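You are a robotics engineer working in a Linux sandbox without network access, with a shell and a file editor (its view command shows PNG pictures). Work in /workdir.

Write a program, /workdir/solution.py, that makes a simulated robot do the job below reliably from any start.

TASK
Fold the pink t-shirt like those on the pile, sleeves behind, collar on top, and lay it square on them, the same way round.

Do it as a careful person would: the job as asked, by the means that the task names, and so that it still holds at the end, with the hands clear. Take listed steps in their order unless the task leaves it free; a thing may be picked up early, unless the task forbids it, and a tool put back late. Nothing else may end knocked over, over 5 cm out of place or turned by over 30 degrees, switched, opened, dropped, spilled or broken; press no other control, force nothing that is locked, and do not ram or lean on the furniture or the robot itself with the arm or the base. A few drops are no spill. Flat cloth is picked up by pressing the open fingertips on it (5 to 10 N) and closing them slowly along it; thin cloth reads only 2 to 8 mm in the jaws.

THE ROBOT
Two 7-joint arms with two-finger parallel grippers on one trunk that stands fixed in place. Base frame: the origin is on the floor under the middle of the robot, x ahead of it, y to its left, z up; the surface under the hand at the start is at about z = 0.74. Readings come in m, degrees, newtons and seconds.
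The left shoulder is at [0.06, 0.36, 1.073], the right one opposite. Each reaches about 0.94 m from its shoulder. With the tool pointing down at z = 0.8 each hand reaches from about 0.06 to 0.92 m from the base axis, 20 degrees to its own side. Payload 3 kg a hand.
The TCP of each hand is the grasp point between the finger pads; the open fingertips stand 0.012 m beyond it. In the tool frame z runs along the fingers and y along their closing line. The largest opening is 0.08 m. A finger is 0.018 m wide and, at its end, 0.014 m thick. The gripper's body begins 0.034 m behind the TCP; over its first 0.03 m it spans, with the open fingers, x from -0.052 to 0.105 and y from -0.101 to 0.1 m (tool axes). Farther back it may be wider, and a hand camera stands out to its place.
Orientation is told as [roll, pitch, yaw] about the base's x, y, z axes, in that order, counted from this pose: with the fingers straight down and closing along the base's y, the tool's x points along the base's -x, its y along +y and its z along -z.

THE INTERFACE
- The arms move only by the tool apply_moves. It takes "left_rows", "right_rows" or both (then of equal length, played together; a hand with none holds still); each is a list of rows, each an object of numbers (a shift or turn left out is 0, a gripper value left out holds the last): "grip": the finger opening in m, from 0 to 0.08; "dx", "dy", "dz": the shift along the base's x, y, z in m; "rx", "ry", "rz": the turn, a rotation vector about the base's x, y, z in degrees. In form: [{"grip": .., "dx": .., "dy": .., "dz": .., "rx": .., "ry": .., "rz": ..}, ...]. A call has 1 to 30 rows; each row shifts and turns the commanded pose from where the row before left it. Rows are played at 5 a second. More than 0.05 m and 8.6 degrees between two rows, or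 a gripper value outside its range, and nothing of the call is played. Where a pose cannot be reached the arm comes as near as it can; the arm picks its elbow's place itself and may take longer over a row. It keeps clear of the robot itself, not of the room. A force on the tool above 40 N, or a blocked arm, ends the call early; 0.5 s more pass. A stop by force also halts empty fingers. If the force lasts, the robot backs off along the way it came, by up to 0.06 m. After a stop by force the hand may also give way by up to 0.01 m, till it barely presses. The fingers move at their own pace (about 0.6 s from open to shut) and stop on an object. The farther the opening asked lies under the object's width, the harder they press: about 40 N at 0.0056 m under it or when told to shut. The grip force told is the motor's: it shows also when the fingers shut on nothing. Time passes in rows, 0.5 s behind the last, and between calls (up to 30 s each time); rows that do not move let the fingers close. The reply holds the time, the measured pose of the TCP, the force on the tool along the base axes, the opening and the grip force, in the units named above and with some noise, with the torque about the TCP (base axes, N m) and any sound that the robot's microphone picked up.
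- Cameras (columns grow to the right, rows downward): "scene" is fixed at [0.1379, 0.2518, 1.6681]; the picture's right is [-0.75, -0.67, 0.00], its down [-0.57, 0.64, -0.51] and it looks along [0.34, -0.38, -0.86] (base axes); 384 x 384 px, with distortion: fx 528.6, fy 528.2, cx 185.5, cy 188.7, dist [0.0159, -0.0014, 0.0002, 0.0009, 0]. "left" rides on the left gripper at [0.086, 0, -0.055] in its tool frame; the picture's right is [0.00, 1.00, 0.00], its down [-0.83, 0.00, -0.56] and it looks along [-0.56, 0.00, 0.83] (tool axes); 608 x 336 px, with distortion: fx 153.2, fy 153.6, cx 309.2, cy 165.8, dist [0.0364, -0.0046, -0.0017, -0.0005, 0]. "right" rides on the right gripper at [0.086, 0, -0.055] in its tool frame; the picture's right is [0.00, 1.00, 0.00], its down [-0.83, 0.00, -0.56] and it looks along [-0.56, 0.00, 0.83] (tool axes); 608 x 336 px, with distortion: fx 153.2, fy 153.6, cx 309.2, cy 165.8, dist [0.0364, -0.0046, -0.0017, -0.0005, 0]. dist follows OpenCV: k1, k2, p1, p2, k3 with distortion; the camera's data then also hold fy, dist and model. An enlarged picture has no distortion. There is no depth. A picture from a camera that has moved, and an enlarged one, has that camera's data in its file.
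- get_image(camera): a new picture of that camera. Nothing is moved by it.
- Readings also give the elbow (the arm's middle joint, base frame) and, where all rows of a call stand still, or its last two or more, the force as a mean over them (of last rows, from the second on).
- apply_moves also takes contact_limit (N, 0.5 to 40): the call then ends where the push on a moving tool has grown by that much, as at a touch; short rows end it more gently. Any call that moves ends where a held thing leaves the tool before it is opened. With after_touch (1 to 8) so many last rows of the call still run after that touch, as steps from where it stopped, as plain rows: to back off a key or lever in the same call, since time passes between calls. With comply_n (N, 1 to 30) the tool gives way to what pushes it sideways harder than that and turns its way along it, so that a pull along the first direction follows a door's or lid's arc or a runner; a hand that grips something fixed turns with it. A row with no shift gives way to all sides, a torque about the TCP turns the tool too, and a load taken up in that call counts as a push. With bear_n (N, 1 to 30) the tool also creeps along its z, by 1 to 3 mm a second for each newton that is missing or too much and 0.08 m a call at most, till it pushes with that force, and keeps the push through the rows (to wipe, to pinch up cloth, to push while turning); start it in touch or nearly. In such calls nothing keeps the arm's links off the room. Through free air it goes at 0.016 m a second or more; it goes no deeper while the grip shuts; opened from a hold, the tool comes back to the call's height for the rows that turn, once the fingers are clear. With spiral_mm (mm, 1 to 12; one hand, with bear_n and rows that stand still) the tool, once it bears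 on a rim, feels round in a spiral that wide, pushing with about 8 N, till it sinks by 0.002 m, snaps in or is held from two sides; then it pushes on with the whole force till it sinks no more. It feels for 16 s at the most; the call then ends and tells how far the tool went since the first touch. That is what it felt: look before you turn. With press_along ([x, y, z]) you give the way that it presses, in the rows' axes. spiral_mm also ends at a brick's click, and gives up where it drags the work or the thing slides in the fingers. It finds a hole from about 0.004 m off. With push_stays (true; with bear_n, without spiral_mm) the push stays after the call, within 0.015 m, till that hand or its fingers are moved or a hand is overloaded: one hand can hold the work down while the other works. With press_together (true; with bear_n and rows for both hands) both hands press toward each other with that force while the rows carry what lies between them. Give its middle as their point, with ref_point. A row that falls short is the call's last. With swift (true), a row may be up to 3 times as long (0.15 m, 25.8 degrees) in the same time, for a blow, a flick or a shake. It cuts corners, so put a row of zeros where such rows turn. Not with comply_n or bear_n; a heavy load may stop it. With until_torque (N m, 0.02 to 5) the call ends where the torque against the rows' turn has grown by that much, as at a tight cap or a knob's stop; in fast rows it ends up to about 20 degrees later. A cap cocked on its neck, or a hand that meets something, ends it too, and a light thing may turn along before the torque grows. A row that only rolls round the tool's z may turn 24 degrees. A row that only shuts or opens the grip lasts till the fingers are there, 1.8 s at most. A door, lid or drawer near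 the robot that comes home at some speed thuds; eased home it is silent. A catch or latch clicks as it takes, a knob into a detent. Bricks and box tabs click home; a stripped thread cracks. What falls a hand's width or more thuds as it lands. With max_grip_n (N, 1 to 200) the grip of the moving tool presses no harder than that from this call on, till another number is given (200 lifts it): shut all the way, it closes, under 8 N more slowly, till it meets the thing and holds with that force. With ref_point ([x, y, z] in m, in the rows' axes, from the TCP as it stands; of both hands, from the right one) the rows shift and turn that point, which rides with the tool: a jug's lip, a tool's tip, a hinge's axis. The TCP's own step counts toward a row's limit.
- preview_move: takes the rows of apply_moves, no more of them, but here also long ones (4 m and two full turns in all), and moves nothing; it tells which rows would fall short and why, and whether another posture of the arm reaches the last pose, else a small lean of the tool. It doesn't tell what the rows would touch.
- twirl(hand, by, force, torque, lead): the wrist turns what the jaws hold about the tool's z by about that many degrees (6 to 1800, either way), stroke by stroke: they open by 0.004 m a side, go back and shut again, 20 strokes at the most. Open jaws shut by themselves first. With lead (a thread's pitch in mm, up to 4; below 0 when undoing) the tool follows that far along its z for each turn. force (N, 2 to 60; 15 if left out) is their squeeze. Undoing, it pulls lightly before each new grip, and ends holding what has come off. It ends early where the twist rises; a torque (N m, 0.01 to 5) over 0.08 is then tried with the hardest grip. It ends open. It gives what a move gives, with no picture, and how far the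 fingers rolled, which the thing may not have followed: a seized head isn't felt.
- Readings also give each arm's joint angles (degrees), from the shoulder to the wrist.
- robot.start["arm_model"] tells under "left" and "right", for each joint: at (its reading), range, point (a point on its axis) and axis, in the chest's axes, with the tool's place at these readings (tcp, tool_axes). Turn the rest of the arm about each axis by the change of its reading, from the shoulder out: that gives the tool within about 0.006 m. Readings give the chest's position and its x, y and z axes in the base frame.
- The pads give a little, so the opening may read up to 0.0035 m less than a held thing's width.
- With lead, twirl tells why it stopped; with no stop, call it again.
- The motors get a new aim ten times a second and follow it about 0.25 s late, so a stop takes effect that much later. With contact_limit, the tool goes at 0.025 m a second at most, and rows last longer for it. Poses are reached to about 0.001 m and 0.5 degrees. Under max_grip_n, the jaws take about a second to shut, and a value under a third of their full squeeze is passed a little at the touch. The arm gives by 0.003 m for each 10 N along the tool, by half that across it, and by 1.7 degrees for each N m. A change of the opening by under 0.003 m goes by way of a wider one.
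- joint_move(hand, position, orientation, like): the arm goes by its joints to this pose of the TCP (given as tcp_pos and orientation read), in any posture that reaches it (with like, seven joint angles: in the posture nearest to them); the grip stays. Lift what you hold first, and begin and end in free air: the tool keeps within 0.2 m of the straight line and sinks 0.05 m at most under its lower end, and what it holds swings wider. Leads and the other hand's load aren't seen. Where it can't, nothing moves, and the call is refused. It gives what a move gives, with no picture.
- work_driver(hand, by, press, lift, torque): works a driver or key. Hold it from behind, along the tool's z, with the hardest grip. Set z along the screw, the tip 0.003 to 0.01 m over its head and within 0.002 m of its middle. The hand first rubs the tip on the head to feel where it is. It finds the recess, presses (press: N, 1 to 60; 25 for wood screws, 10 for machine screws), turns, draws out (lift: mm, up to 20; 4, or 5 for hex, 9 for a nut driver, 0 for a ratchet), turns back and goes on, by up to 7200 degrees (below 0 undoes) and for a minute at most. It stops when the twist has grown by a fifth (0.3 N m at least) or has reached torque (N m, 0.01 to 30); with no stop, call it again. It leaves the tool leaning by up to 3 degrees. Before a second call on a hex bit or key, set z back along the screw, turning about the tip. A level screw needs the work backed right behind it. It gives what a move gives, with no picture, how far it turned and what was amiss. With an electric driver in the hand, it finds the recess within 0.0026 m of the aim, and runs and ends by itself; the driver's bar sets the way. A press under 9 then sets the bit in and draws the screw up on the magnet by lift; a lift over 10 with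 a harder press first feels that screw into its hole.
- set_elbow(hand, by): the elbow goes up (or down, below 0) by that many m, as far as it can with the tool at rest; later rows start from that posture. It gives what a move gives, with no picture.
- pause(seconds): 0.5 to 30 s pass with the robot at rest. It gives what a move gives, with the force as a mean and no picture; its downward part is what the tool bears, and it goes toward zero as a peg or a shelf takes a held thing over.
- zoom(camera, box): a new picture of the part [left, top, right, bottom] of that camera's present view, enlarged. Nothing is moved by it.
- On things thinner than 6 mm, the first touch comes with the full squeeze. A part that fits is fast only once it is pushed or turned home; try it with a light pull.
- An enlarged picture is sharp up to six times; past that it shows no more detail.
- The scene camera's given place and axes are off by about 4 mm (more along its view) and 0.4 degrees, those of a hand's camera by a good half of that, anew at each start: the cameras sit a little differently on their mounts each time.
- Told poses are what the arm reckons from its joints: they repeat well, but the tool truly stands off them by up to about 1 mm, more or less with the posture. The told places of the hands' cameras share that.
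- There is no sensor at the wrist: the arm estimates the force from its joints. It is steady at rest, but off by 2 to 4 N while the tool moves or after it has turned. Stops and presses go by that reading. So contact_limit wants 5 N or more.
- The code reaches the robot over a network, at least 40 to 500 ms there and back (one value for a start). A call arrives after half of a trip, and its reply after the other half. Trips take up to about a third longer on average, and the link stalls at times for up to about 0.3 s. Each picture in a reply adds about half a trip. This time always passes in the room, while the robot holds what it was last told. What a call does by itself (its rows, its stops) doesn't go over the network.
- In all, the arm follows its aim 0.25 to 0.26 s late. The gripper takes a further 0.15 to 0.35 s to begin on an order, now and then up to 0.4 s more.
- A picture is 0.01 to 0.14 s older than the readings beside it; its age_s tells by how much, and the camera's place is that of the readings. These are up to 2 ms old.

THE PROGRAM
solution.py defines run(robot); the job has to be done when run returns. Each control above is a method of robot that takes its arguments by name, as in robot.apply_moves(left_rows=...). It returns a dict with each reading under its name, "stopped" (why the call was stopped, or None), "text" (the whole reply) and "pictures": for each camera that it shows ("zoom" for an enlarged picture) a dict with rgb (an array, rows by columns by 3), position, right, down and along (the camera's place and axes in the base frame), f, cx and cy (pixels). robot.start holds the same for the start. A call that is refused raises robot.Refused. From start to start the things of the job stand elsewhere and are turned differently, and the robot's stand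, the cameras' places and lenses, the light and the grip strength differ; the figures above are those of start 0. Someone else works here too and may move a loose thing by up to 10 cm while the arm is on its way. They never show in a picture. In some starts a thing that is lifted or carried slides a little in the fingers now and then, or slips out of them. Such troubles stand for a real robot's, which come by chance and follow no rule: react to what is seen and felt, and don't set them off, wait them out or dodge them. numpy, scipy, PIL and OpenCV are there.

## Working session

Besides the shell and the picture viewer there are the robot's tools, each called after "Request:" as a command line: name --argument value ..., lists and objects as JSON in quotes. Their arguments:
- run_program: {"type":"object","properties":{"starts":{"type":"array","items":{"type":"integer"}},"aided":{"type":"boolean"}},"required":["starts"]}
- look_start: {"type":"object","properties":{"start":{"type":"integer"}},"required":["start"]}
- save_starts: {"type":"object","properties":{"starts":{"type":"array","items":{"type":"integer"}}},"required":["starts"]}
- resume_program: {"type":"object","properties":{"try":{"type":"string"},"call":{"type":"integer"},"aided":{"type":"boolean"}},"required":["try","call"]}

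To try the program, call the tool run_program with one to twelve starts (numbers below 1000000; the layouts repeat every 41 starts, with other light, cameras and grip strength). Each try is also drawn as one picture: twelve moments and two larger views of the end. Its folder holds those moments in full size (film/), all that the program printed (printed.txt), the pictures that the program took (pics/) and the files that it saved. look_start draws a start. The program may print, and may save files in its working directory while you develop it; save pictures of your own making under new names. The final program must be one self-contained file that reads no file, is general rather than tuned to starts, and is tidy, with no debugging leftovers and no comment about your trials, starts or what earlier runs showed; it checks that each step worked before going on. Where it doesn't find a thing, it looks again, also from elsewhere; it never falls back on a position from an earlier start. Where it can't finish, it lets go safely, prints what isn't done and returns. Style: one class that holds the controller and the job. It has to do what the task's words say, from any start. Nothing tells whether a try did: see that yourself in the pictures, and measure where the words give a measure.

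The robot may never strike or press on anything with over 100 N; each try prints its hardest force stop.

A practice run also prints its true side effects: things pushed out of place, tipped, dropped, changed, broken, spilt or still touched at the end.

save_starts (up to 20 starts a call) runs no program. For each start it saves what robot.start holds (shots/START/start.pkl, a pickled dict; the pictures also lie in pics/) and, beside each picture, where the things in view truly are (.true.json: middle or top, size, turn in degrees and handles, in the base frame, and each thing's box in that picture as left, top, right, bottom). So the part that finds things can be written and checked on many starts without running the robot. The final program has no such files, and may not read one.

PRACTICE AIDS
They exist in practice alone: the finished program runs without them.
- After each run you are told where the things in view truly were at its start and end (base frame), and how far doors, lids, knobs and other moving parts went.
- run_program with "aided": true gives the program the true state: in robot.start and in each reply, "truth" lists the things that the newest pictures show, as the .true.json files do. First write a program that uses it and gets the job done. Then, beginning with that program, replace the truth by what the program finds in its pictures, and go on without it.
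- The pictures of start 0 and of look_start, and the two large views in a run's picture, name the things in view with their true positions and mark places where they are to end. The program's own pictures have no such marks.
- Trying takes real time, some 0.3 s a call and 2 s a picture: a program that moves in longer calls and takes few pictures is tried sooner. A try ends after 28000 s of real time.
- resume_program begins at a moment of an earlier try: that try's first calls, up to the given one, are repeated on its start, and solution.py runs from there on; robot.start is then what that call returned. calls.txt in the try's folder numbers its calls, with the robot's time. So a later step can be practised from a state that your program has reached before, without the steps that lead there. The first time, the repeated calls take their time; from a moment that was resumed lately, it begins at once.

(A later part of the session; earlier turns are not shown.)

View /workdir/m1.png

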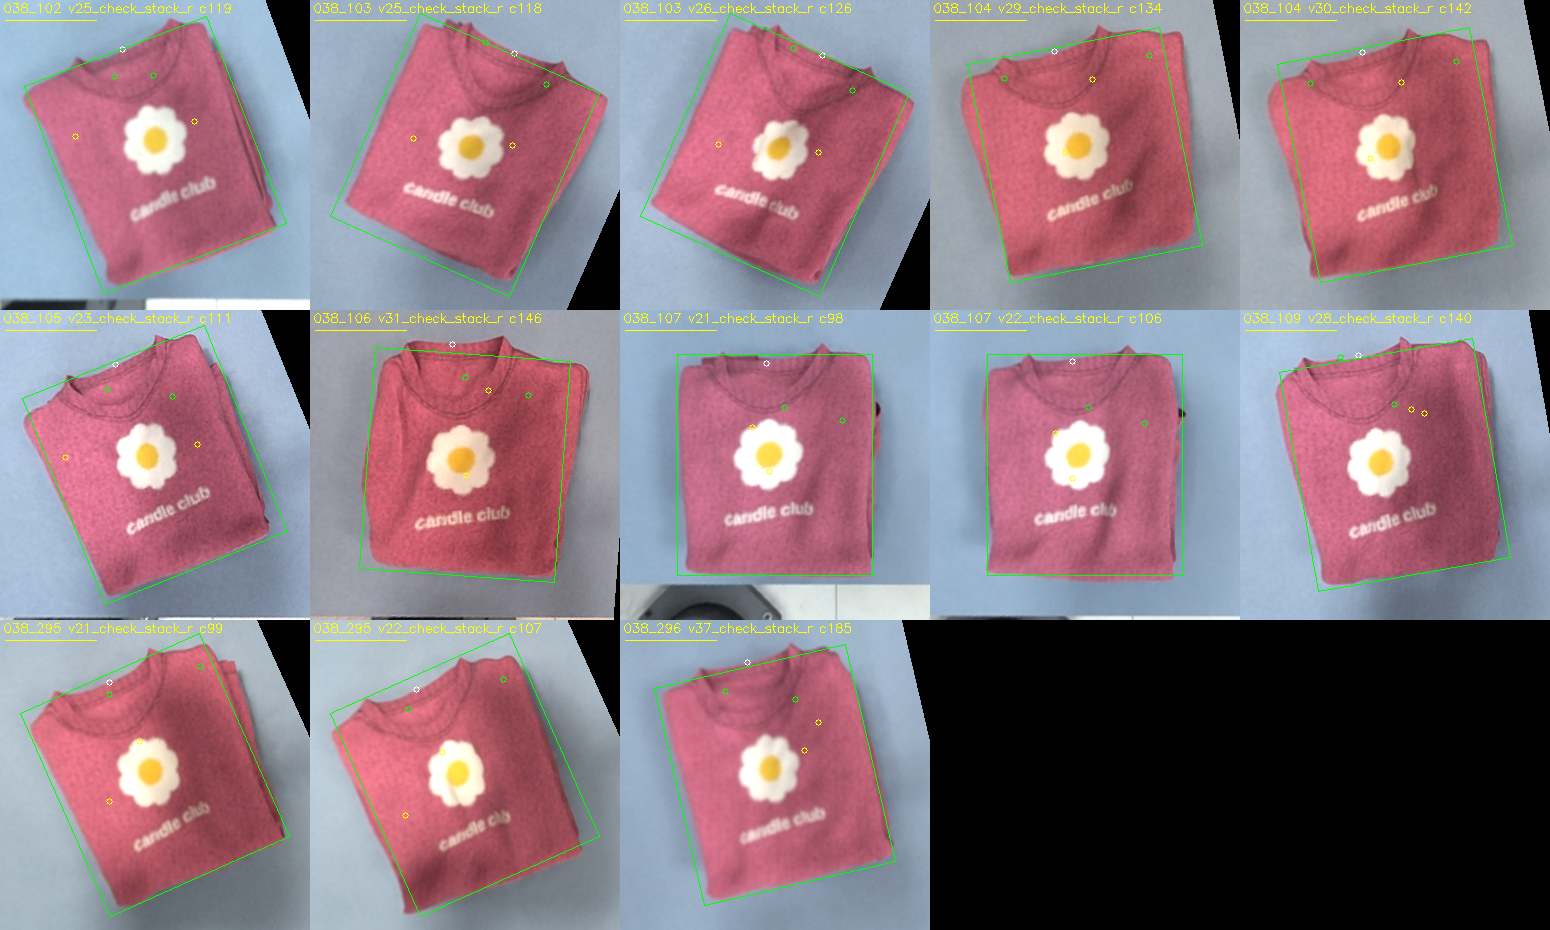

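View /workdir/m.png

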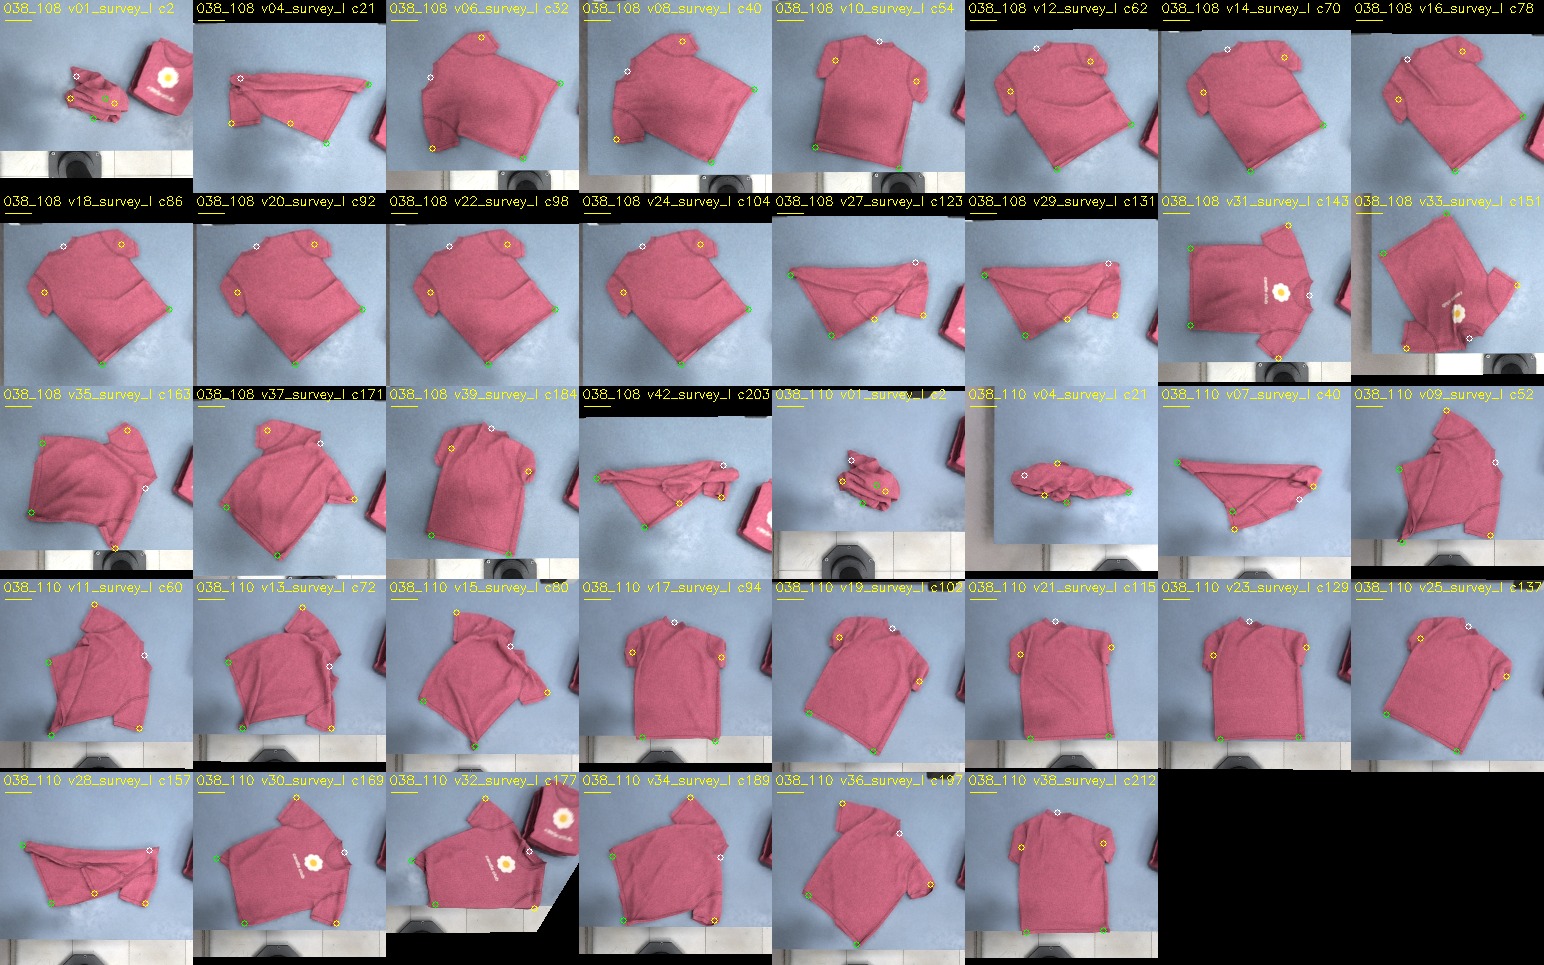

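```bash
cd /workdir && wc -l src/core.py && sed -n 1,420p src/core.py
```

```text
1117 src/core.py
"""Spread a crumpled t-shirt, fold it and lay it on the pile of folded ones.

Places and directions in the table's plane are complex numbers, x + iy, in the base frame.
"""
import re
from collections import namedtuple
from contextlib import suppress
from itertools import product

import cv2
import numpy as np
from scipy import ndimage, optimize
from scipy.spatial.transform import Rotation

LEFT, RIGHT = HANDS = ("left", "right")
SIDE = {LEFT: 1, RIGHT: -1}
SHOULDER = {LEFT: 0.06 + 0.36j, RIGHT: 0.06 - 0.36j}
SHOULDER_Z = 1.073
ARM_LENGTH = 0.705                  # from the shoulder to the wrist, nearly stretched
# The right wrist seen from above, from the tool's axis: away from the shoulder + i to the left.
WRIST = np.array([0, -0.044, -0.088, -0.088 + 0.06j])

TABLE_Z = 0.74
TABLE_SIZE = 0.70 + 1.24j
TOUCH_Z = TABLE_Z + 0.0125          # TCP height with the fingertips on the bare table
CLOTH_Z = TABLE_Z + 0.004
PACKET_Z = TABLE_Z + 0.013
PILE_Z = TABLE_Z + 0.06
STACK_Z = PILE_Z + 0.022
PILE_HALF = 0.122 + 0.1075j         # half length and half width of a folded shirt
PILE_FLOWER = -0.009 + 0.006j       # its printed flower, seen from its middle
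# The folded strip is narrower than the pile, as its ends spread on the way there; the hem has to stay hidden.
TOP_WIDTH, HEM_WIDTH = 0.192, 0.182
PACKET_FLOWER = 0.008               # how far the flower of the newly folded shirt lies ahead of its middle
# Half of the shirt's top edge, from the collar's middle outward: up the shirt + i across it.
NECKLINE = np.array([0, 0.002 + 0.025j, 0.012 + 0.055j, 0.066j, -0.02 + 0.11j])
SLEEVE_TIP, HEM_CORNER = -0.116 + 0.26j, -0.455 + 0.166j
HALF_SHIRT = np.r_[NECKLINE, -0.045 + 0.165j, SLEEVE_TIP, -0.206 + 0.208j, -0.193 + 0.163j, HEM_CORNER]
# Where to press on the shirt to slide it, from its collar.
PRESSES = np.r_[np.add.outer([-0.08, -0.17, -0.29, -0.39], [-0.055j, 0, 0.055j]).ravel(),
                np.add.outer([-0.1, -0.37], [-0.115j, 0.115j]).ravel()]
# The last stations of laying a hanging shirt down: distance from the end, height, share of the slant, lean.
LAY_DOWN = [(0.1, 0.065, 0.4, 15), (0.04, 0.015, 0.1, 25), (0, 0, 0, 25)]
LAY_LOOSELY = [(0.1, 0.08, 0, 0)]

CELL = 0.002
GRID = np.arange(0.1, 1.2, CELL)[:, None] + 1j * np.arange(-0.8, 0.8, CELL)
CLEAR_VIEW = (114, 0, 504, 214)     # the part of a hand camera's picture above the fingers
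WHOLE_VIEW = (0, 0, 608, 336)

# tilt points the way the fingers lean, and its length is the angle in radians.
Aim = namedtuple("Aim", "at z yaw tilt grip", defaults=(0j, None))
# Both hands, span apart; angle is the direction from the right hand to the left one.
# The left hand is higher by slant.
Bar = namedtuple("Bar", "at z angle span slant tilt", defaults=(0.0, 0j))
Frame = namedtuple("Frame", "at axis")
Sight = namedtuple("Sight", "points outline flower")
# One side of the shirt lying free: its hem corner, its sleeve's tip, and the ways up it and out from it.
Flank = namedtuple("Flank", "hem sleeve up out")
# How well a flat shirt fits, which of its sides are still out (1 is left), and its collar's rough Frame.
Match = namedtuple("Match", "overlap sides collar")


class Setback(Exception):
    """A step did not work out."""


def heading(angle):
    return np.exp(1j * np.radians(angle))


def bearing(vector, around=0.0, period=360.0):
    """The direction in degrees, counted so that it lies nearest to `around`."""
    return (np.angle(vector, deg=True) - around + period / 2) % period - period / 2 + around


def unit(vector):
    return vector / np.maximum(abs(vector), 1e-9)


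def least(*values):
    return np.min(np.broadcast_arrays(*values), axis=0)


class ShirtFolder:
    def __init__(self, robot):
        self.robot = robot
        self.state = robot.start
        self.table = None           # near right corner
        self.pile = None            # Frame; the axis points to the collar
        self.pile_home = None       # where the pile stood, if it had to be drawn nearer
        self.up = None              # the way from the hem to the collar, once folding has begun
        self.halved = False         # whether the strip has been folded in two
        self.lays = []              # by which edges the shirt was laid down since it was last opened out
        self.slides = 0             # how often in a row it was slid
        self.setbacks = 0           # how many steps in a row went wrong
        self.twist = 0.0            # yaw of the hands against the line between them

    # ------------------------------------------------------------------ moving

    @staticmethod
    def rotation(yaw, tilt):
        return Rotation.from_rotvec([tilt.imag, -tilt.real, 0]) * Rotation.from_euler("z", yaw, degrees=True)

    @staticmethod
    def spare_reach(hand, at, z, tilt):
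        """How much farther the arm could stretch in this pose."""
        flat, up = np.sin(abs(tilt)) * unit(tilt), -np.cos(abs(tilt))
        out, rise = at - 0.207 * flat - SHOULDER[hand], z - 0.207 * up - SHOULDER_Z
        along = (out * np.conj(flat)).real + rise * up
        across = np.sqrt(np.maximum(abs(out) ** 2 + rise ** 2 - along ** 2, 0))
        return ARM_LENGTH - np.hypot(along, across - 0.088)

    @staticmethod
    def wrist_bend(distance, z, lean):
        """The wrist's angle in degrees (0 is straight) for a TCP this far out; -90 if the elbow would jam."""
        wrist = distance + 1j * (z - SHOULDER_Z) + (0.207j - 0.088) * np.exp(1j * lean)
        forearm = np.arccos(np.minimum((abs(wrist) ** 2 + 0.0476) / (0.7856 * abs(wrist)), 1))
        return np.where(abs(wrist) > 0.23, np.degrees(np.angle(wrist) - forearm - lean) + 78, -90)

    def within_reach(self, hand, aim):
        """The aim with its lean changed just enough to get there with the wrist still bent."""
        out = aim.at - SHOULDER[hand]
        changes = np.radians(np.arange(-90, 90, 0.5))
        tilts = aim.tilt + unit(out) * changes
        bend = self.wrist_bend(abs(out), aim.z, (tilts / unit(out)).real)
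        fault = np.maximum(-bend, 0) + 1000 * np.maximum(-self.spare_reach(hand, aim.at, aim.z, tilts), 0)
        return aim._replace(tilt=tilts[np.argmin(fault + abs(changes))])

    def leaning(self, hand, at, z, yaw, tilt):
        """An Aim with as much of this tilt as the arm takes with its elbow upright and its wrist at ease."""
        out = at - SHOULDER[hand]
        leans = (tilt / unit(out)).real - np.radians(np.arange(60))
        at_ease = self.wrist_bend(abs(out), z, leans) > 10
        return Aim(at, z, yaw, leans[np.argmax(at_ease)] * unit(out))

    def pose(self, hand):
        x, y, z = self.state[hand + "_tcp_pos"]
        turn = Rotation.from_euler("xyz", self.state[hand + "_orientation"], degrees=True)
        fingers = turn.apply([0, 0, -1])
        tilt = unit(complex(*fingers[:2])) * np.arccos(min(-fingers[2], 1))
        ahead = (self.rotation(0, tilt).inv() * turn).apply([1, 0, 0])
        return Aim(complex(x, y), z, bearing(complex(*ahead[:2]), -80 * SIDE[hand]), tilt)

    def steps(self, hand, start, goal, count):
        """Shifts and turns that lead from one aim to the next in so many rows."""
        aims = [start] + [
            self.within_reach(hand, Aim(*(a + (b - a) * k / count for a, b in zip(start[:4], goal[:4]))))
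            for k in range(1, count + 1)]
        turns = [self.rotation(aim.yaw, aim.tilt) for aim in aims]
        return np.hstack([np.diff([[aim.at.real, aim.at.imag, aim.z] for aim in aims], axis=0),
                          [(b * a.inv()).as_rotvec(degrees=True) for a, b in zip(turns, turns[1:])]])

    @staticmethod
    def wrist_gap(left, right):
        """The room between the two wrists when they stand over these places."""
        return least(*(abs(left + one * unit(left - SHOULDER[LEFT]) - right - other * unit(right - SHOULDER[RIGHT]))
                       for one in WRIST.conj() for other in WRIST)) - 0.128

    def apart(self, way, gap):
        """The aims within reach, and splayed just enough to keep this gap between the wrists."""
        if len(way) == 1:
            return {hand: self.within_reach(hand, aim) for hand, aim in way.items()}
        inward, choices = unit(way[RIGHT].at - way[LEFT].at), []
        for splay in np.radians(np.arange(0, 15)):
            aims = {hand: self.within_reach(hand, way[hand]._replace(tilt=way[hand].tilt + side * splay * inward))
                    for hand, side in SIDE.items()}
            wrists = [aim.at - 0.207 * np.sin(abs(aim.tilt)) * unit(aim.tilt) for aim in aims.values()]
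            choices.append((self.wrist_gap(*wrists), aims))
            if choices[-1][0] > gap:
                break
        return max(choices, key=lambda choice: choice[0])[1]

    def rows(self, start, goal, speed):
        """The rows from the start's aims to the goal's, each a dict from hand to row."""
        count = 1
        while True:
            steps = {hand: self.steps(hand, start[hand], goal[hand], count) for hand in goal}
            sizes = np.linalg.norm(np.vstack(list(steps.values())).reshape(-1, 2, 3), axis=2)
            excess = (sizes / [speed / 5, 8.5]).max()
            if excess <= 1:
                break
            if count > 200:
                raise Setback("a pose is out of reach")
            count = int(np.ceil(count * excess))
        grips = {hand: {} if aim.grip is None else {"grip": aim.grip} for hand, aim in goal.items()}
        return [{hand: dict(zip(("dx", "dy", "dz", "rx", "ry", "rz"), steps[hand][k].tolist()), **grips[hand])
                 for hand in goal} for k in range(count)]

    def play(self, rows, **options):
        """Run the rows. Returns the index of the one that fell short, if any did."""
        for first in range(0, len(rows), 30):
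            self.state = self.robot.apply_moves(
                **{hand + "_rows": [row[hand] for row in rows[first:first + 30]] for hand in rows[0]}, **options)
            stopped = self.state["stopped"]
            if stopped and "contact_limit" in options and "force" in stopped:
                break
            if stopped and "other arm" not in stopped:
                raise Setback(stopped)
            short = re.search(r"(?:stopped in|out of reach)\D*(\d+)", stopped or self.state["text"])
            if short:
                return first + int(short[1]) - 1
        return None

    def move(self, *ways, speed=0.245, **options):
        """Go through the ways, each a dict from hand to Aim. Where an arm falls short, go on with less lean."""
        hands, lean = [hand for hand in HANDS if any(hand in way for way in ways)], 1.0
        while ways:
            last, rows, ends = {hand: self.pose(hand) for hand in hands}, [], []
            for way in ways:
                goal = self.apart(last | {hand: aim._replace(tilt=lean * aim.tilt) for hand, aim in way.items()},
                                  0.04 - 0.024 * lean)
                rows += self.rows(last, goal, speed)
                ends.append(len(rows))
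                last = goal
            short = self.play(rows, **options)
            if short is None:
                return
            ways = ways[np.searchsorted(ends, short, "right"):]
            if all(abs(aim.at - self.pose(hand).at) + abs(aim.z - self.pose(hand).z) < 0.008
                   for hand, aim in ways[0].items()):
                ways = ways[1:]
            elif lean > 0:
                lean -= 0.5
            else:
                raise Setback("a pose was out of reach")

    def nudge(self, hands, *rows, **options):
        self.play([dict.fromkeys(hands, row) for row in rows], **options)

    def unwind(self, twist=45):
        """Bring an arm whose shoulder, elbow or wrist has wandered off back to its upright posture."""
        for hand in HANDS:
            aim = self.pose(hand)
            out = unit(aim.at - SHOULDER[hand])
            elbow = (complex(*self.state[hand + "_elbow"][:2]) - SHOULDER[hand]) / out
            joints = self.state[hand + "_joint angles"]
            if abs(elbow.imag) > 0.08 or abs(joints[2]) > twist or abs(joints[4]) > 70:
                swing = -SIDE[hand] * bearing(out)
                self.note("unwind", hand, joints)
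                self.state = self.robot.joint_move(
                    hand=hand, position=self.state[hand + "_tcp_pos"], orientation=self.state[hand + "_orientation"],
                    like=[swing, 10, 0, 90, 0, 90, SIDE[hand] * aim.yaw + swing])

    def bar(self):
        left, right = self.pose(LEFT), self.pose(RIGHT)
        return Bar((left.at + right.at) / 2, (left.z + right.z) / 2, bearing(left.at - right.at, 90),
                   abs(left.at - right.at), left.z - right.z)

    def on_bar(self, bar):
        return {hand: self.leaning(hand, bar.at + side * bar.span / 2 * heading(bar.angle),
                                   bar.z + side * bar.slant / 2, bar.angle - 90 - 90 * side + self.twist, bar.tilt)
                for hand, side in SIDE.items()}

    def carry(self, *bars, **options):
        """Move both hands as one through the bars."""
        ways, last = [], self.bar()
        for bar in bars:
            count = int(abs(bar.angle - last.angle) / 25) + 1
            ways += [self.on_bar(Bar(*(a + (b - a) * k / count for a, b in zip(last, bar))))
                     for k in range(1, count + 1)]
            last = bar
        self.move(*ways, **options)

    # ------------------------------------------------------------------ seeing

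    @staticmethod
    def sample(picture, places, z):
        """Red, green and blue at these places of a level plane; NaN outside the picture."""
        rays = np.stack([places.real, places.imag, np.full(places.shape, z)], -1) - picture["position"]
        depth = np.maximum(rays @ picture["along"], 0.01)
        column, row = ((rays @ picture[axis] / depth * picture["f"] + picture[middle]).astype("f4")
                       for axis, middle in (("right", "cx"), ("down", "cy")))
        colours = cv2.remap(picture["rgb"].astype("f4") + 1, column, row, cv2.INTER_LINEAR,
                            borderValue=(np.nan,) * 3)
        return np.moveaxis(colours, -1, 0)

    @staticmethod
    def cells(places):
        """The places as (column, row) of GRID."""
        offset = (np.asarray(places) - GRID[0, 0]) / CELL
        return np.stack([offset.imag, offset.real], -1).round().astype("i4")

    @staticmethod
    def flowers(red, green, blue):
        """Where the yellow hearts of printed flowers are."""
        yellow = (blue < 0.66 * green) & (green > 0.7 * red) & (red > 0.95 * green)
        labels, count = ndimage.label(ndimage.binary_opening(yellow))
        sizes = np.bincount(labels.ravel()) * CELL ** 2
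        return [GRID[labels == k].mean() for k in range(1, count + 1) if 1e-4 < sizes[k] < 1.2e-3]

    def photograph(self, hand, box=CLEAR_VIEW):
        return self.robot.zoom(camera=hand, box=list(box))["pictures"]["zoom"]

    def find_table(self, pictures):
        """The near right corner of the table-sized rectangle that holds the most blue."""
        votes = np.zeros(GRID.shape)
        for picture in pictures:
            red, green, blue = self.sample(picture, GRID, TABLE_Z)
            tint = (green + blue) / (2 * red)
            usual = np.nanpercentile(tint[abs(GRID - 0.62) < 0.28], 75)
            votes += (tint > 0.93 * usual).astype(float) - ((tint < 0.91 * usual) & (tint > 0.62 * usual))
        size = self.cells(GRID[0, 0] + TABLE_SIZE)
        score = cv2.matchTemplate(votes.astype("f4"), np.ones(size[::-1], "f4"), cv2.TM_CCORR)
        return GRID[np.unravel_index(np.argmax(score), score.shape)]

    def match_folded(self, picture, flower):
        """How well a folded shirt fits round this flower, and its Frame."""
        steps = np.arange(-0.14, 0.141, 0.004)
        local = (steps[:, None] + 1j * steps).ravel()
        pattern = ((abs(local.real) > 0.114) | (abs(local.imag) > 0.1)) * 0.5
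        from_flower = local - PILE_FLOWER
        pattern[(abs(from_flower.real + 0.066) < 0.007) & (abs(from_flower.imag) < 0.05)] = 1.5
        used = abs(from_flower) > 0.045
        axes = heading(np.arange(0, 360.0))
        red, green, _ = self.sample(picture, flower + axes[:, None] * from_flower[used], PILE_Z)
        paleness = np.nan_to_num(np.clip(green / red, 0.55, 0.8), nan=0.68)
        pattern = pattern[used] - pattern[used].mean()
        score = paleness @ pattern / (paleness.std(axis=1) * pattern.std() * pattern.size + 1e-9)
        axis = axes[np.argmax(score)]
        return score.max(), Frame(flower - PILE_FLOWER * axis, axis)

    def find_pile(self, picture):
        """The Frame of the pile's top shirt."""
        flowers = self.flowers(*self.sample(picture, GRID, PILE_Z))
        matches = [self.match_folded(picture, flower) for flower in flowers
                   if self.pile is None or abs(flower - self.pile.at) < 0.14]
        score, frame = max(matches, key=lambda match: match[0], default=(0, None))
        return frame if score > 0.55 else None

    def find_stacked(self, picture):
        """The Frame of the shirt laid on the pile, from its flower and the lettering below that."""
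        sight = self.find_shirt(picture, STACK_Z)
        if sight is None or sight.flower is None:
            return None
        ring = sight.points[abs(abs(sight.points - sight.flower) - 0.066) < 0.014]
        red, green, _ = self.sample(picture, ring[None], STACK_Z)[:, 0]
        letters = np.clip(np.nan_to_num(green / red - np.nanmedian(green / red)) - 0.1, 0, 0.1)
        axis = unit((letters * (sight.flower - ring)).sum())
        return Frame(sight.flower - PACKET_FLOWER * axis, axis)

    def find_shirt(self, picture, z=CLOTH_Z):
        """The Sight of the largest pink thing at this height; below its top, the pile is left out."""
        red, green, blue = self.sample(picture, GRID, z)
        pink = ((red > 1.3 * green + 4) & (blue > 0.9 * green) & (red > blue)).astype("u1")
        if z < PILE_Z:
            corners = self.pile.at + self.pile.axis * self.rectangle(PILE_HALF + 0.01 + 0.01j)
            eye, eye_z = complex(*picture["position"][:2]), picture["position"][2]
            shadow = np.r_[corners, eye + (corners - eye) * (eye_z - z) / (eye_z - PILE_Z)]
            cv2.fillConvexPoly(pink, cv2.convexHull(self.cells(shadow)), 0)
        pink = cv2.morphologyEx(pink, cv2.MORPH_CLOSE, np.ones((3, 3)))
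        pink = cv2.morphologyEx(pink, cv2.MORPH_OPEN, np.ones((3, 3)))
        contours = cv2.findContours(pink, cv2.RETR_EXTERNAL, cv2.CHAIN_APPROX_NONE)[0]
        contour = max(contours, key=cv2.contourArea, default=None)
        if contour is None or cv2.contourArea(contour) * CELL ** 2 < 0.012:
            return None
        mask = cv2.fillPoly(np.zeros_like(pink), [contour], 1) > 0
        flowers = [at for at in self.flowers(red, green, blue) if mask[tuple(self.cells(at)[::-1])]]
        ring = ndimage.uniform_filter1d(GRID[contour[:, 0, 1], contour[:, 0, 0]], 3, mode="wrap")
        if (np.conj(ring) * np.roll(ring, -1)).imag.sum() < 0:
            ring = ring[::-1]
        run = np.cumsum(abs(ring - np.roll(ring, 1)))
        outline = np.interp(np.arange(run[0], run[-1], CELL), run, ring)
        return Sight(GRID[mask], outline, flowers[0] if flowers else None)

    @staticmethod
    def fit_line(points):
        """The Frame of the line through the points, from first to last, and how far they stray from it."""
        middle = points.mean()
        axis = heading(bearing(((points - middle) ** 2).sum(), 2 * bearing(points[-1] - points[0])) / 2)
        return Frame(middle, axis), ((points - middle) / axis).imag.std()

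    def find_flanks(self, sight, straight):
        """Every square corner from which an edge, straight for so many cells, leads to a sleeve; the best first."""
        found = []
        for sense in (1, -1):
            ring = sight.outline[::sense]
            bend = sense * bearing((np.roll(ring, -18) - ring) / (ring - np.roll(ring, 18)))
            for index in np.flatnonzero((bend > 50) & (bend == ndimage.maximum_filter1d(bend, 31, mode="wrap"))):
                path = np.resize(np.roll(ring, -index), max(len(ring), 300))
                side, side_stray = self.fit_line(path[10:straight])
                hem, hem_stray = self.fit_line(path[::-1][10:180 - straight])
                out = -1j * sense * side.axis
                along, across = ((path[:300] - path[0]) / side.axis).real, ((path[:300] - side.at) / out).real
                tip = 130 + np.argmax((across + 0.3 * along)[130:])
                misfit = np.array([side_stray / 0.007, hem_stray / 0.007,
                                   (sense * bearing(hem.axis / side.axis) - 88) / 32,
                                   (across[tip] - 0.095) / 0.07, (along[tip] - 0.34) / 0.07,
                                   (np.roll(bend, -index)[tip % len(ring)] - 90) / 50,
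                                   across[straight:tip].min() / 0.03, across[straight] / 0.025])
                if abs(misfit).max() < 1:
                    found.append(((misfit ** 2).sum(), Flank(path[0], path[tip], side.axis, out)))
        return [flank for _, flank in sorted(found, key=lambda entry: entry[0])]

    def match_shirt(self, sight):
        """The best Match among the flat shirt and those with one side folded in."""
        whole, axes = np.r_[HALF_SHIRT, HALF_SHIRT[::-1].conj()], heading(np.arange(0, 360, 1.5))
        half = np.interp(whole.real, [HEM_CORNER.real, 0], [HEM_WIDTH, TOP_WIDTH]) / 2 + 0.004
        middle, anchor, matches = sight.points.mean(), GRID.mean() + 0.2, []
        # A shirt that hung by its hem lies longer, and the tips of its sleeves may be tucked under.
        for sides, (stretch, widest) in product([(1, -1), (1,), (-1,)], [(1, SLEEVE_TIP.imag), (1.04, 0.205)]):
            limit = np.where(np.isin(np.sign(whole.imag), sides), widest, half)
            shape = stretch * whole.real + 1j * np.clip(whole.imag / stretch, -limit, limit)
            mask = cv2.fillPoly(np.zeros(GRID.shape, "u1"), [self.cells(anchor + shape)], 1)
            centre = GRID[mask > 0].mean()
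            cells = self.cells(centre + (sight.points[::11] - middle) / axes[:, None]).astype("f4")
            shared = cv2.remap(mask, cells, None, cv2.INTER_NEAREST).mean(axis=1) * len(sight.points)
            axis = axes[np.argmax(shared)]
            matches.append(Match(shared.max() / (len(sight.points) + mask.sum() - shared.max()), sides,
                                 Frame(middle + (anchor - centre) * axis, axis)))
        return max(matches, key=lambda match: match.overlap)

    @staticmethod
    def flank_of(sight, up, side):
        """The Flank on this side of a flat shirt."""
        out = 1j * side * up
        along, across = (sight.outline / up).real, (sight.outline / out).real
        return Flank(*sight.outline[[np.argmax(across - 1.2 * along), np.argmax(across + 0.3 * along)]], up, out)

    def hull(self, sight, tolerance):
```

```bash
cd /workdir && sed -n 420,760p src/core.py
```

```text
    def hull(self, sight, tolerance):
        """The shirt's outermost corners, in their order round it."""
        cells = cv2.approxPolyDP(cv2.convexHull(self.cells(sight.outline)), tolerance / CELL, True)[:, 0]
        return GRID[cells[:, 1], cells[:, 0]]

    @staticmethod
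    def find_collar(sight, rough):
        """The middle of the stretch of outline near this Frame that is most like the collar, and its misfit."""
        edge = np.r_[NECKLINE[:0:-1].conj(), NECKLINE]
        run = np.r_[0, np.cumsum(abs(np.diff(edge)))]
        model = np.interp(np.arange(0.02, run[-1] - 0.02, CELL), run, edge)
        ring = sight.outline
        stretches = ring[(np.arange(len(ring))[:, None] + np.arange(len(model))) % len(ring)]
        middles, centred = stretches.mean(axis=1, keepdims=True), model - model.mean()
        axes = unit((stretches - middles) @ centred.conj())[:, None]
        errors = (stretches - middles) / axes - centred
        misfit = np.sqrt((abs(errors) ** 2).mean(axis=1) + 4 * (abs(errors[:, 8:] - errors[:, :-8]) ** 2).mean(axis=1))
        places = (middles - model.mean() * axes)[:, 0]
        misfit += (abs(places - rough.at) > 0.045) | (abs(bearing(axes[:, 0] / rough.axis)) > 18)
        return places[np.argmin(misfit)], misfit.min()

    @staticmethod
    def rectangle(half):
        return np.array([half, -half.conjugate(), -half, half.conjugate()])

    def viewpoint(self, y):
        """A pose from which a hand's camera sees the table's whole depth around this y."""
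        near = 0.3 if self.table is None else self.table.real
        pitch = np.interp(near, [0.22, 0.42], [19, 4])
        return Aim(0.57 + 1j * y, 1.27, 0.0, -np.radians(pitch) + 0j, 0.08)

    def survey(self, z=CLOTH_Z):
        """Look down with both empty hands, note where the pile is and return the shirt's Sight, if any."""
        for shift in (0, -0.12, 0.12):
            over_pile = np.clip(-0.3 if self.pile is None else self.pile.at.imag, -0.42, -0.28)
            self.move({LEFT: self.viewpoint(0.17 + shift), RIGHT: self.viewpoint(over_pile + shift)})
            self.unwind()
            pictures = [self.photograph(hand) for hand in HANDS]
            if self.table is None:
                self.table = self.find_table(pictures)
            # After a setback, what lies on top of the pile may be the shirt itself.
            if self.pile is None or not self.setbacks:
                self.pile = self.find_pile(pictures[1]) or self.pile or self.find_pile(pictures[0])
            sight = self.pile and (self.find_shirt(pictures[0], z) or self.find_shirt(pictures[1], z))
            if sight:
                return sight
        if self.pile is None:
            raise Setback("the pile is not to be seen")
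        return None

    # ------------------------------------------------------------------ room to work

    def off_pile(self, places):
        local = (places - self.pile.at) / self.pile.axis
        along, across = abs(local.real) - PILE_HALF.real, abs(local.imag) - PILE_HALF.imag
        return np.hypot(np.maximum(along, 0), np.maximum(across, 0)) + np.minimum(np.maximum(along, across), 0)

    def off_walls(self, places):
        gap = self.table + TABLE_SIZE - places
        return np.minimum(gap.real, gap.imag)

    def cloth_room(self, places):
        """How far cloth at these places stays from the pile and the table's edges."""
        inside = places - self.table
        return least(inside.real, inside.imag, self.off_walls(places) - 0.03, self.off_pile(places) - 0.03)

    def hand_room(self, hand, at, z, yaw):
        """How far the gripper stays from the walls, the pile and the robot's own body."""
        bulk = 0.17j + (0.13 if z < TABLE_Z + 0.42 else 0.08)      # high up, only the fingers point at the far wall
        room = least(abs(at - SHOULDER[hand]) - 0.345, at.real - 0.27, self.off_walls(at + bulk))
        if z < PILE_Z + 0.04:
            for corner in (0.04 + 0.102j, 0.04 - 0.102j, -0.04 + 0.102j, -0.04 - 0.102j, 0.052,
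                           -0.105 + 0.05j, -0.105 - 0.05j, -0.105):
                room = np.minimum(room, 3 * (self.off_pile(at + corner * heading(yaw)) - 0.015))
        return room

    def free_room(self, hand, at, z, yaw):
        """The room for a pose in which the hand may lean outward, the more the higher it is."""
        lean = np.radians(np.interp(z - TABLE_Z, [0.02, 0.1, 0.3], [15, 40, 60]))
        spare = self.spare_reach(hand, at, z, lean * unit(at - SHOULDER[hand]))
        return np.minimum(self.hand_room(hand, at, z, yaw), spare)

    def pinch_room(self, hand, at, yaw):
        """The room for a pinch, and the lean it takes; both fingertips have to stay level."""
        leans = np.radians([0, -8, 8, -16, 16, -24]).reshape(-1, *[1] * np.ndim(at * yaw))
        spare = self.spare_reach(hand, at, TOUCH_Z, leans * heading(yaw))
        lean = leans.ravel()[np.argmax(np.minimum(spare, 0), axis=0)]
        room = least(self.hand_room(hand, at, TOUCH_Z, yaw), spare.max(axis=0), (at - self.table).real - 0.008)
        return room, lean * heading(yaw)

    def arms_room(self, left, right):
        """Positive where each hand keeps clear of the other wrist and forearm, and neither reaches across."""
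        span = abs(left - right)
        room = (np.interp(span, [0.15, 0.3], [32, 68]) - abs(bearing(left - right, 95) - 95)) * 0.002
        for hand, own, other in ((LEFT, left, right), (RIGHT, right, left)):
            local = (other - own) / unit(own - SHOULDER[hand])
            room = np.minimum(room, abs(local - np.minimum(local.real, 0)) - 0.08)
        # Splaying the hands makes room for the wrists, but not close to a shoulder, where a wrist is nearly straight.
        splay = np.interp(least(abs(left - SHOULDER[LEFT]), abs(right - SHOULDER[RIGHT])), [0.42, 0.52], [0.004, 0.032])
        return least(room, span - 0.135, self.wrist_gap(left, right) + splay)

    def pair_room(self, left, right, closing=None):
        """The room for pinching two places at once, closing across their line unless told otherwise."""
        angle = bearing(left - right, 90)
        if closing is not None:
            angle = bearing(1j * closing, angle, 180)
        return least(self.pinch_room(LEFT, left, angle - 180)[0],
                     self.pinch_room(RIGHT, right, angle)[0], self.arms_room(left, right))

    def carry_room(self, left, right, z):
        """The room for holding the shirt at two places."""
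        angle = bearing(left - right, 90)
        return least(self.free_room(LEFT, left, z, angle - 180), self.free_room(RIGHT, right, z, angle),
                     self.arms_room(left, right))

    def either_room(self, one, other, closing=None):
        return np.maximum(self.pair_room(one, other, closing), self.pair_room(other, one, closing))

    # ------------------------------------------------------------------ handling cloth

    def touching(self, hand, at, yaw, floor=0.0):
        """The Aim with both fingertips on the table, or on something `floor` higher."""
        tilt = self.pinch_room(hand, at, yaw)[1]
        return Aim(at, TOUCH_Z + floor + 0.0008 + 0.007 * abs(tilt), yaw, tilt)

    def set_down_fingers(self, places, yaws, opening, floor=0.0):
        """Bring the open fingertips down on the cloth. True if they met it above the table."""
        aims = {hand: self.touching(hand, at, yaws[hand], floor)._replace(grip=opening) for hand, at in places.items()}
        above = [{hand: aim._replace(z=aim.z + height) for hand, aim in aims.items()} for height in (0.11, 0.03, 0.02)]
        self.move(*above)
        self.move(aims, contact_limit=7)
        return bool(self.state["stopped"])

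    def pinch(self, places, yaws, opening=0.04, floor=0.0):
        self.slides = 0
        if self.set_down_fingers(places, yaws, opening, floor) or self.setbacks:
            self.nudge(places, {}, {}, {}, {"grip": 0.0}, bear_n=6)
        else:
            self.nudge(places, {"grip": 0.0})
        # With one hand holding on, a second try of the other would pull the cloth askew.
        if not any(self.holds(hand) for hand in places):
            self.nudge(places, {"dz": 0.015}, {"grip": opening + 0.01}, {"dz": -0.013})
            self.nudge(places, {}, {}, {}, {"grip": 0.0}, bear_n=7)
        self.check_hold(places)

    def holds(self, hand):
        return 0.0006 < self.state[hand + "_opening"] < 0.03 and self.state[hand + "_grip_force"] > 3

    def check_hold(self, hands=HANDS):
        if not all(self.holds(hand) for hand in hands):
            raise Setback("the fingers hold no cloth")

    def pinch_pair(self, left, right, closing=None, opening=0.04):
        """Pinch with both hands, closing across their line unless told otherwise."""
        angle = bearing(left - right, 90)
        yaw = angle if closing is None else bearing(1j * closing, angle, 180)
        self.twist = yaw - angle
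        self.pinch({LEFT: left, RIGHT: right}, {LEFT: yaw - 180, RIGHT: yaw}, opening)

    def let_go(self, away, opening=0.016):
        """Open a little, slip off the cloth in this direction and rise."""
        self.nudge(HANDS, {"grip": opening})
        off = {hand: self.pose(hand) for hand in HANDS}
        off = {hand: aim._replace(at=aim.at + 0.026 * away, z=aim.z + 0.007) for hand, aim in off.items()}
        self.move(off, {hand: aim._replace(z=aim.z + 0.083, grip=0.035) for hand, aim in off.items()}, speed=0.11)

    @staticmethod
    def grasp_place(sight, corner, radius=0.028):
        """A place just inside the outline, next to this corner."""
        tip = sight.outline[np.argmin(abs(sight.outline - corner))]
        return sight.points[abs(sight.points - tip) < radius].mean()

    # ------------------------------------------------------------------ spreading the shirt

    def middle(self):
        """A place over the free part of the table that both hands reach with ease."""
        return complex(np.clip(self.table.real + 0.17, 0.5, 0.6), max(self.pile.at.imag + 0.38, 0.1))

    def draw_out(self, sight):
        """Hang the shirt from one tip, trail it on the table and take its lowest tip as well."""
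        tips = sight.outline[::3]
        outward = unit(tips - np.array([sight.points[abs(sight.points - tip) < 0.05].mean() for tip in tips]))
        places, yaws = tips - 0.014 * outward, bearing(1j * outward, -70, 180)
        room = self.pinch_room(LEFT, places, yaws)[0]
        best = np.argmax(abs(tips - sight.points.mean()) - 10 * (room < 0))
        if room[best] < 0:
            raise Setback("the shirt is out of reach")
        self.pinch({LEFT: places[best]}, {LEFT: yaws[best]})
        middle = self.middle()
        end = complex(middle.real, min(middle.imag + 0.27, (self.table + TABLE_SIZE).imag - 0.175))
        self.move({LEFT: self.pose(LEFT)._replace(z=TABLE_Z + 0.25)}, {LEFT: Aim(middle, TABLE_Z + 0.66, -90)})
        self.move({LEFT: Aim(end - 0.34j, TABLE_Z + 0.58, -90)}, {LEFT: Aim(end, TABLE_Z + 0.24, -90)}, speed=0.2)
        self.unwind(15)
        self.check_hold([LEFT])
        trail = self.find_shirt(self.photograph(RIGHT))
        if trail is None or trail.outline.imag.min() > end.imag - 0.2:
            raise Setback("the shirt did not fall open")
        behind = trail.outline[trail.outline.imag < end.imag]
        tip = behind[np.argmax(abs(behind - end))]
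        place = self.grasp_place(trail, tip)
        yaws = bearing(place - tip, 90, 180) + np.array([0, -30, 30, -60, 60, -90])
        fits = self.pinch_room(RIGHT, place, yaws)[0] > 0
        if not fits.any():
            raise Setback("the shirt's lowest tip is out of reach")
        self.pinch({RIGHT: place}, {RIGHT: yaws[np.argmax(fits)]})
        self.twist = 0.0

    def lift_taut(self, depth, longest, slant=0.0, pull=None):
        """Raise the held shirt till it hangs free and draw the hands apart, at most till they feel this pull."""
        start, at = self.bar(), complex(0.58, self.middle().imag)
        span = np.sqrt(start.span ** 2 + start.slant ** 2 - slant ** 2) - 0.005
        at += 1j * min(self.off_walls(at + 0.5j * longest) - 0.175, 0)
        bar = Bar(at, TABLE_Z + depth + 0.08, np.clip(start.angle, 50, 110), span, slant)
        self.nudge(HANDS, {"dz": 0.03}, {"dz": 0.045})
        if pull:
            self.carry(bar)
            self.check_hold()
            self.carry(bar._replace(span=max(longest, span + 0.01)), contact_limit=pull)
            self.note("taut", span, self.bar().span)
            longest = self.bar().span - 0.02 - 0.002 * pull
        bar = bar._replace(span=longest)
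        self.carry(bar)
        self.check_hold()
        return bar

    def plan_lay(self, bar, shape, pairs, side, finish):
        """Where to lay the hanging shirt down: the hands' last Bar, the way they drag it and how far.

        shape and pairs (to be pinched next) are told along that bar and back from it.
        """
        depth = shape.imag.max()
        x, y, angle = (part.ravel() for part in np.meshgrid(
            np.arange(0.28, 0.92, 0.01), np.arange(-0.15, 0.5, 0.02), np.arange(30, 161, 5)))
        at, along = x + 1j * y, heading(angle)
        drag = side * 1j * along

        def laid(point):
            return at + point.real * along - point.imag * drag

        def hands(back, height):
            return self.carry_room(*(laid(side * bar.span / 2 + 1j * back) for side in (1, -1)), TOUCH_Z + 0.013 + height)

        strokes = depth + np.arange(-0.08, 0.141, 0.02)
        starts = np.array([np.minimum(hands(back, depth), self.off_pile(laid(1j * back)) - 0.15) for back in strokes])
        stroke = strokes[np.maximum(np.cumprod(starts > 0, axis=0).sum(axis=0) - 1, 0)]
        room = least(starts[0], hands(depth / 2, depth / 2), hands(finish[-1][0] - 0.025, finish[-1][1]),
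                     *(hands(*station[:2]) for station in finish))
        cloth = least(*(self.cloth_room(laid(point) - 0.01) for point in shape))
        score = 8 * np.minimum(room, 0) + np.minimum(room, 0.01) + 3 * np.minimum(cloth, 0.015) + 0.5 * stroke
        for one, other in pairs:
            score += 0.6 * np.minimum(self.either_room(laid(one), laid(other)), 0.02)
        score -= 0.05 * abs(laid(shape.mean()) - self.middle()) + 6e-4 * abs(angle - 88)
        best = np.argmax(score)
        self.note("lay", at[best], angle[best], side, "room", room[best], "cloth", cloth[best], "stroke", stroke[best])
        return bar._replace(at=at[best], z=TOUCH_Z + 0.013, angle=angle[best]), drag[best], stroke[best]

    def lay(self, bar, shape, pairs, side, finish):
        """Lower the hanging shirt on a slope so that it trails out flat, and let go."""
        end, drag, stroke = self.plan_lay(bar, shape, pairs, side, finish)
        depth, outward = shape.imag.max(), 40 * (side > 0)
        slope = [(stroke, depth + 0.02, 1, outward), (stroke - 0.015, depth - 0.03, 1, outward)] + finish
        self.carry(*(end._replace(at=end.at - back * drag, z=end.z + height, slant=share * bar.slant,
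                                  tilt=-drag * np.radians(lean)) for back, height, share, lean in slope), speed=0.2)
        self.check_hold()
        self.let_go(drag)

    def open_out(self, sight):
        """Take the shirt by two far ends and lay it down, which leaves it doubled over at most once."""
        self.up, self.halved, self.lays = None, False, []
        self.draw_out(sight)
        bar = self.lift_taut(0.37, 0.58, pull=5)
        shape = np.array([-bar.span / 2, bar.span / 2, 0.25 + 0.25j, -0.1 + 0.33j, 0.1 + 0.33j, -0.25 + 0.2j])
        self.lay(bar, shape, [(0.26 + 0.22j, -0.1 + 0.27j)], -1, LAY_LOOSELY)
        self.lays.append("ends")

    @staticmethod
    def face_down(sight, one, other):
        """How far the hands have to turn to take these corners so that the shirt comes to lie on its face.

        Returns that angle, and 1 if the left hand then has the first corner, else -1.
        """
        # A shirt that lies on the robot's side of the hands is turned over by lifting it and laying it down.
        turns_over = ((sight.points.mean() - one) / (one - other)).imag > 0
        order = 1 if turns_over == (sight.flower is not None) else -1
        return abs(bearing(order * (one - other), 95) - 95), order

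    def take_edge(self, sight, one, other, name):
        """Pinch these corners. Returns 1 if the left hand has the first, else -1; None if it slid the shirt instead."""
        turn, order = self.face_down(sight, one, other)
        order = order if turn < (115 if sight.flower is None else 105 if name == "side" else 60) else -order
        places = [self.grasp_place(sight, corner) for corner in (one, other)[::order]]
        rim = self.hull(sight, 0.02)
        presses = 0.62 * np.r_[rim, (rim + np.roll(rim, 1)) / 2] + 0.38 * sight.points.mean()
        if self.make_room(sight, presses, lambda moved: self.pair_room(*map(moved, places))):
            return None
        self.lays.append(name)
        self.note("take", name)
        self.pinch_pair(*places)
        return order

    def lay_by_side(self, sight, flank):
        """Hang the shirt from a sleeve and the hem corner below it, and lay it out toward the robot."""
        collar = self.take_edge(sight, flank.sleeve, flank.hem, "side")
        if collar:
            bar = self.lift_taut(0.46, 0.342, collar * 0.05)
            shape = np.array([-0.18, 0.18, 0.27 + 0.21j, 0.24 + 0.32j, 0.06 + 0.47j, -0.26 + 0.32j])
            shape = collar * shape.real + 1j * shape.imag
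            self.lay(bar, shape, [shape[:2], shape[-2:] - 0.03j], 1, LAY_DOWN)

    def lay_by_edge(self, sight, one, other, name):
        """Hang the shirt from two neighbouring corners, best those of the hem, and lay it out toward the robot."""
        if self.take_edge(sight, one, other, name):
            bar = self.lift_taut(0.46, 0.55, pull=7)
            shape = np.array([bar.span / 2, 0.25 + 0.33j, 0.06 + 0.46j])
            self.lay(bar, np.r_[shape, -shape.conj()], [shape[:2]], 1, LAY_DOWN)

    def spread(self, sight, match):
        """Lay the shirt down anew by the edge that promises most."""
        def turn(flank):
            return self.face_down(sight, flank.hem, flank.sleeve)[0]

        if len(self.lays) > 6:
            return self.open_out(sight)
        # The other sleeve may show halfway up the side.
        flank = min(self.find_flanks(sight, 105) or self.find_flanks(sight, 55)[:1], key=turn, default=None)
        if flank and sight.flower is not None and turn(flank) < 105:
            return self.lay_by_side(sight, flank)
        sides = [self.flank_of(sight, match.collar.axis, side) for side in match.sides]
        if match.overlap > 0.82 and abs(sides[0].hem - sides[-1].hem) > 0.26:
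            if sight.flower is not None and match.overlap > 0.87:
                return self.lay_by_edge(sight, *min(sides, key=turn)[:2], "side")
            # Pleats that one way of hanging leaves in the cloth fall out in the other.
            if "hem" not in self.lays[-1:]:
                return self.lay_by_edge(sight, sides[0].hem, sides[1].hem, "hem")
        if flank:
            return self.lay_by_side(sight, flank)
        # Just laid down by its ends, the shirt has its free corners toward the robot.
        corners = self.hull(sight, 0.03)
        edge = min(zip(corners, np.roll(corners, 1)),
                   key=lambda edge: abs(abs(edge[0] - edge[1]) - 0.345) + 0.35 * sum(edge).real)
        if self.lays == ["ends"] and 0.24 < abs(edge[0] - edge[1]) < 0.45:
```

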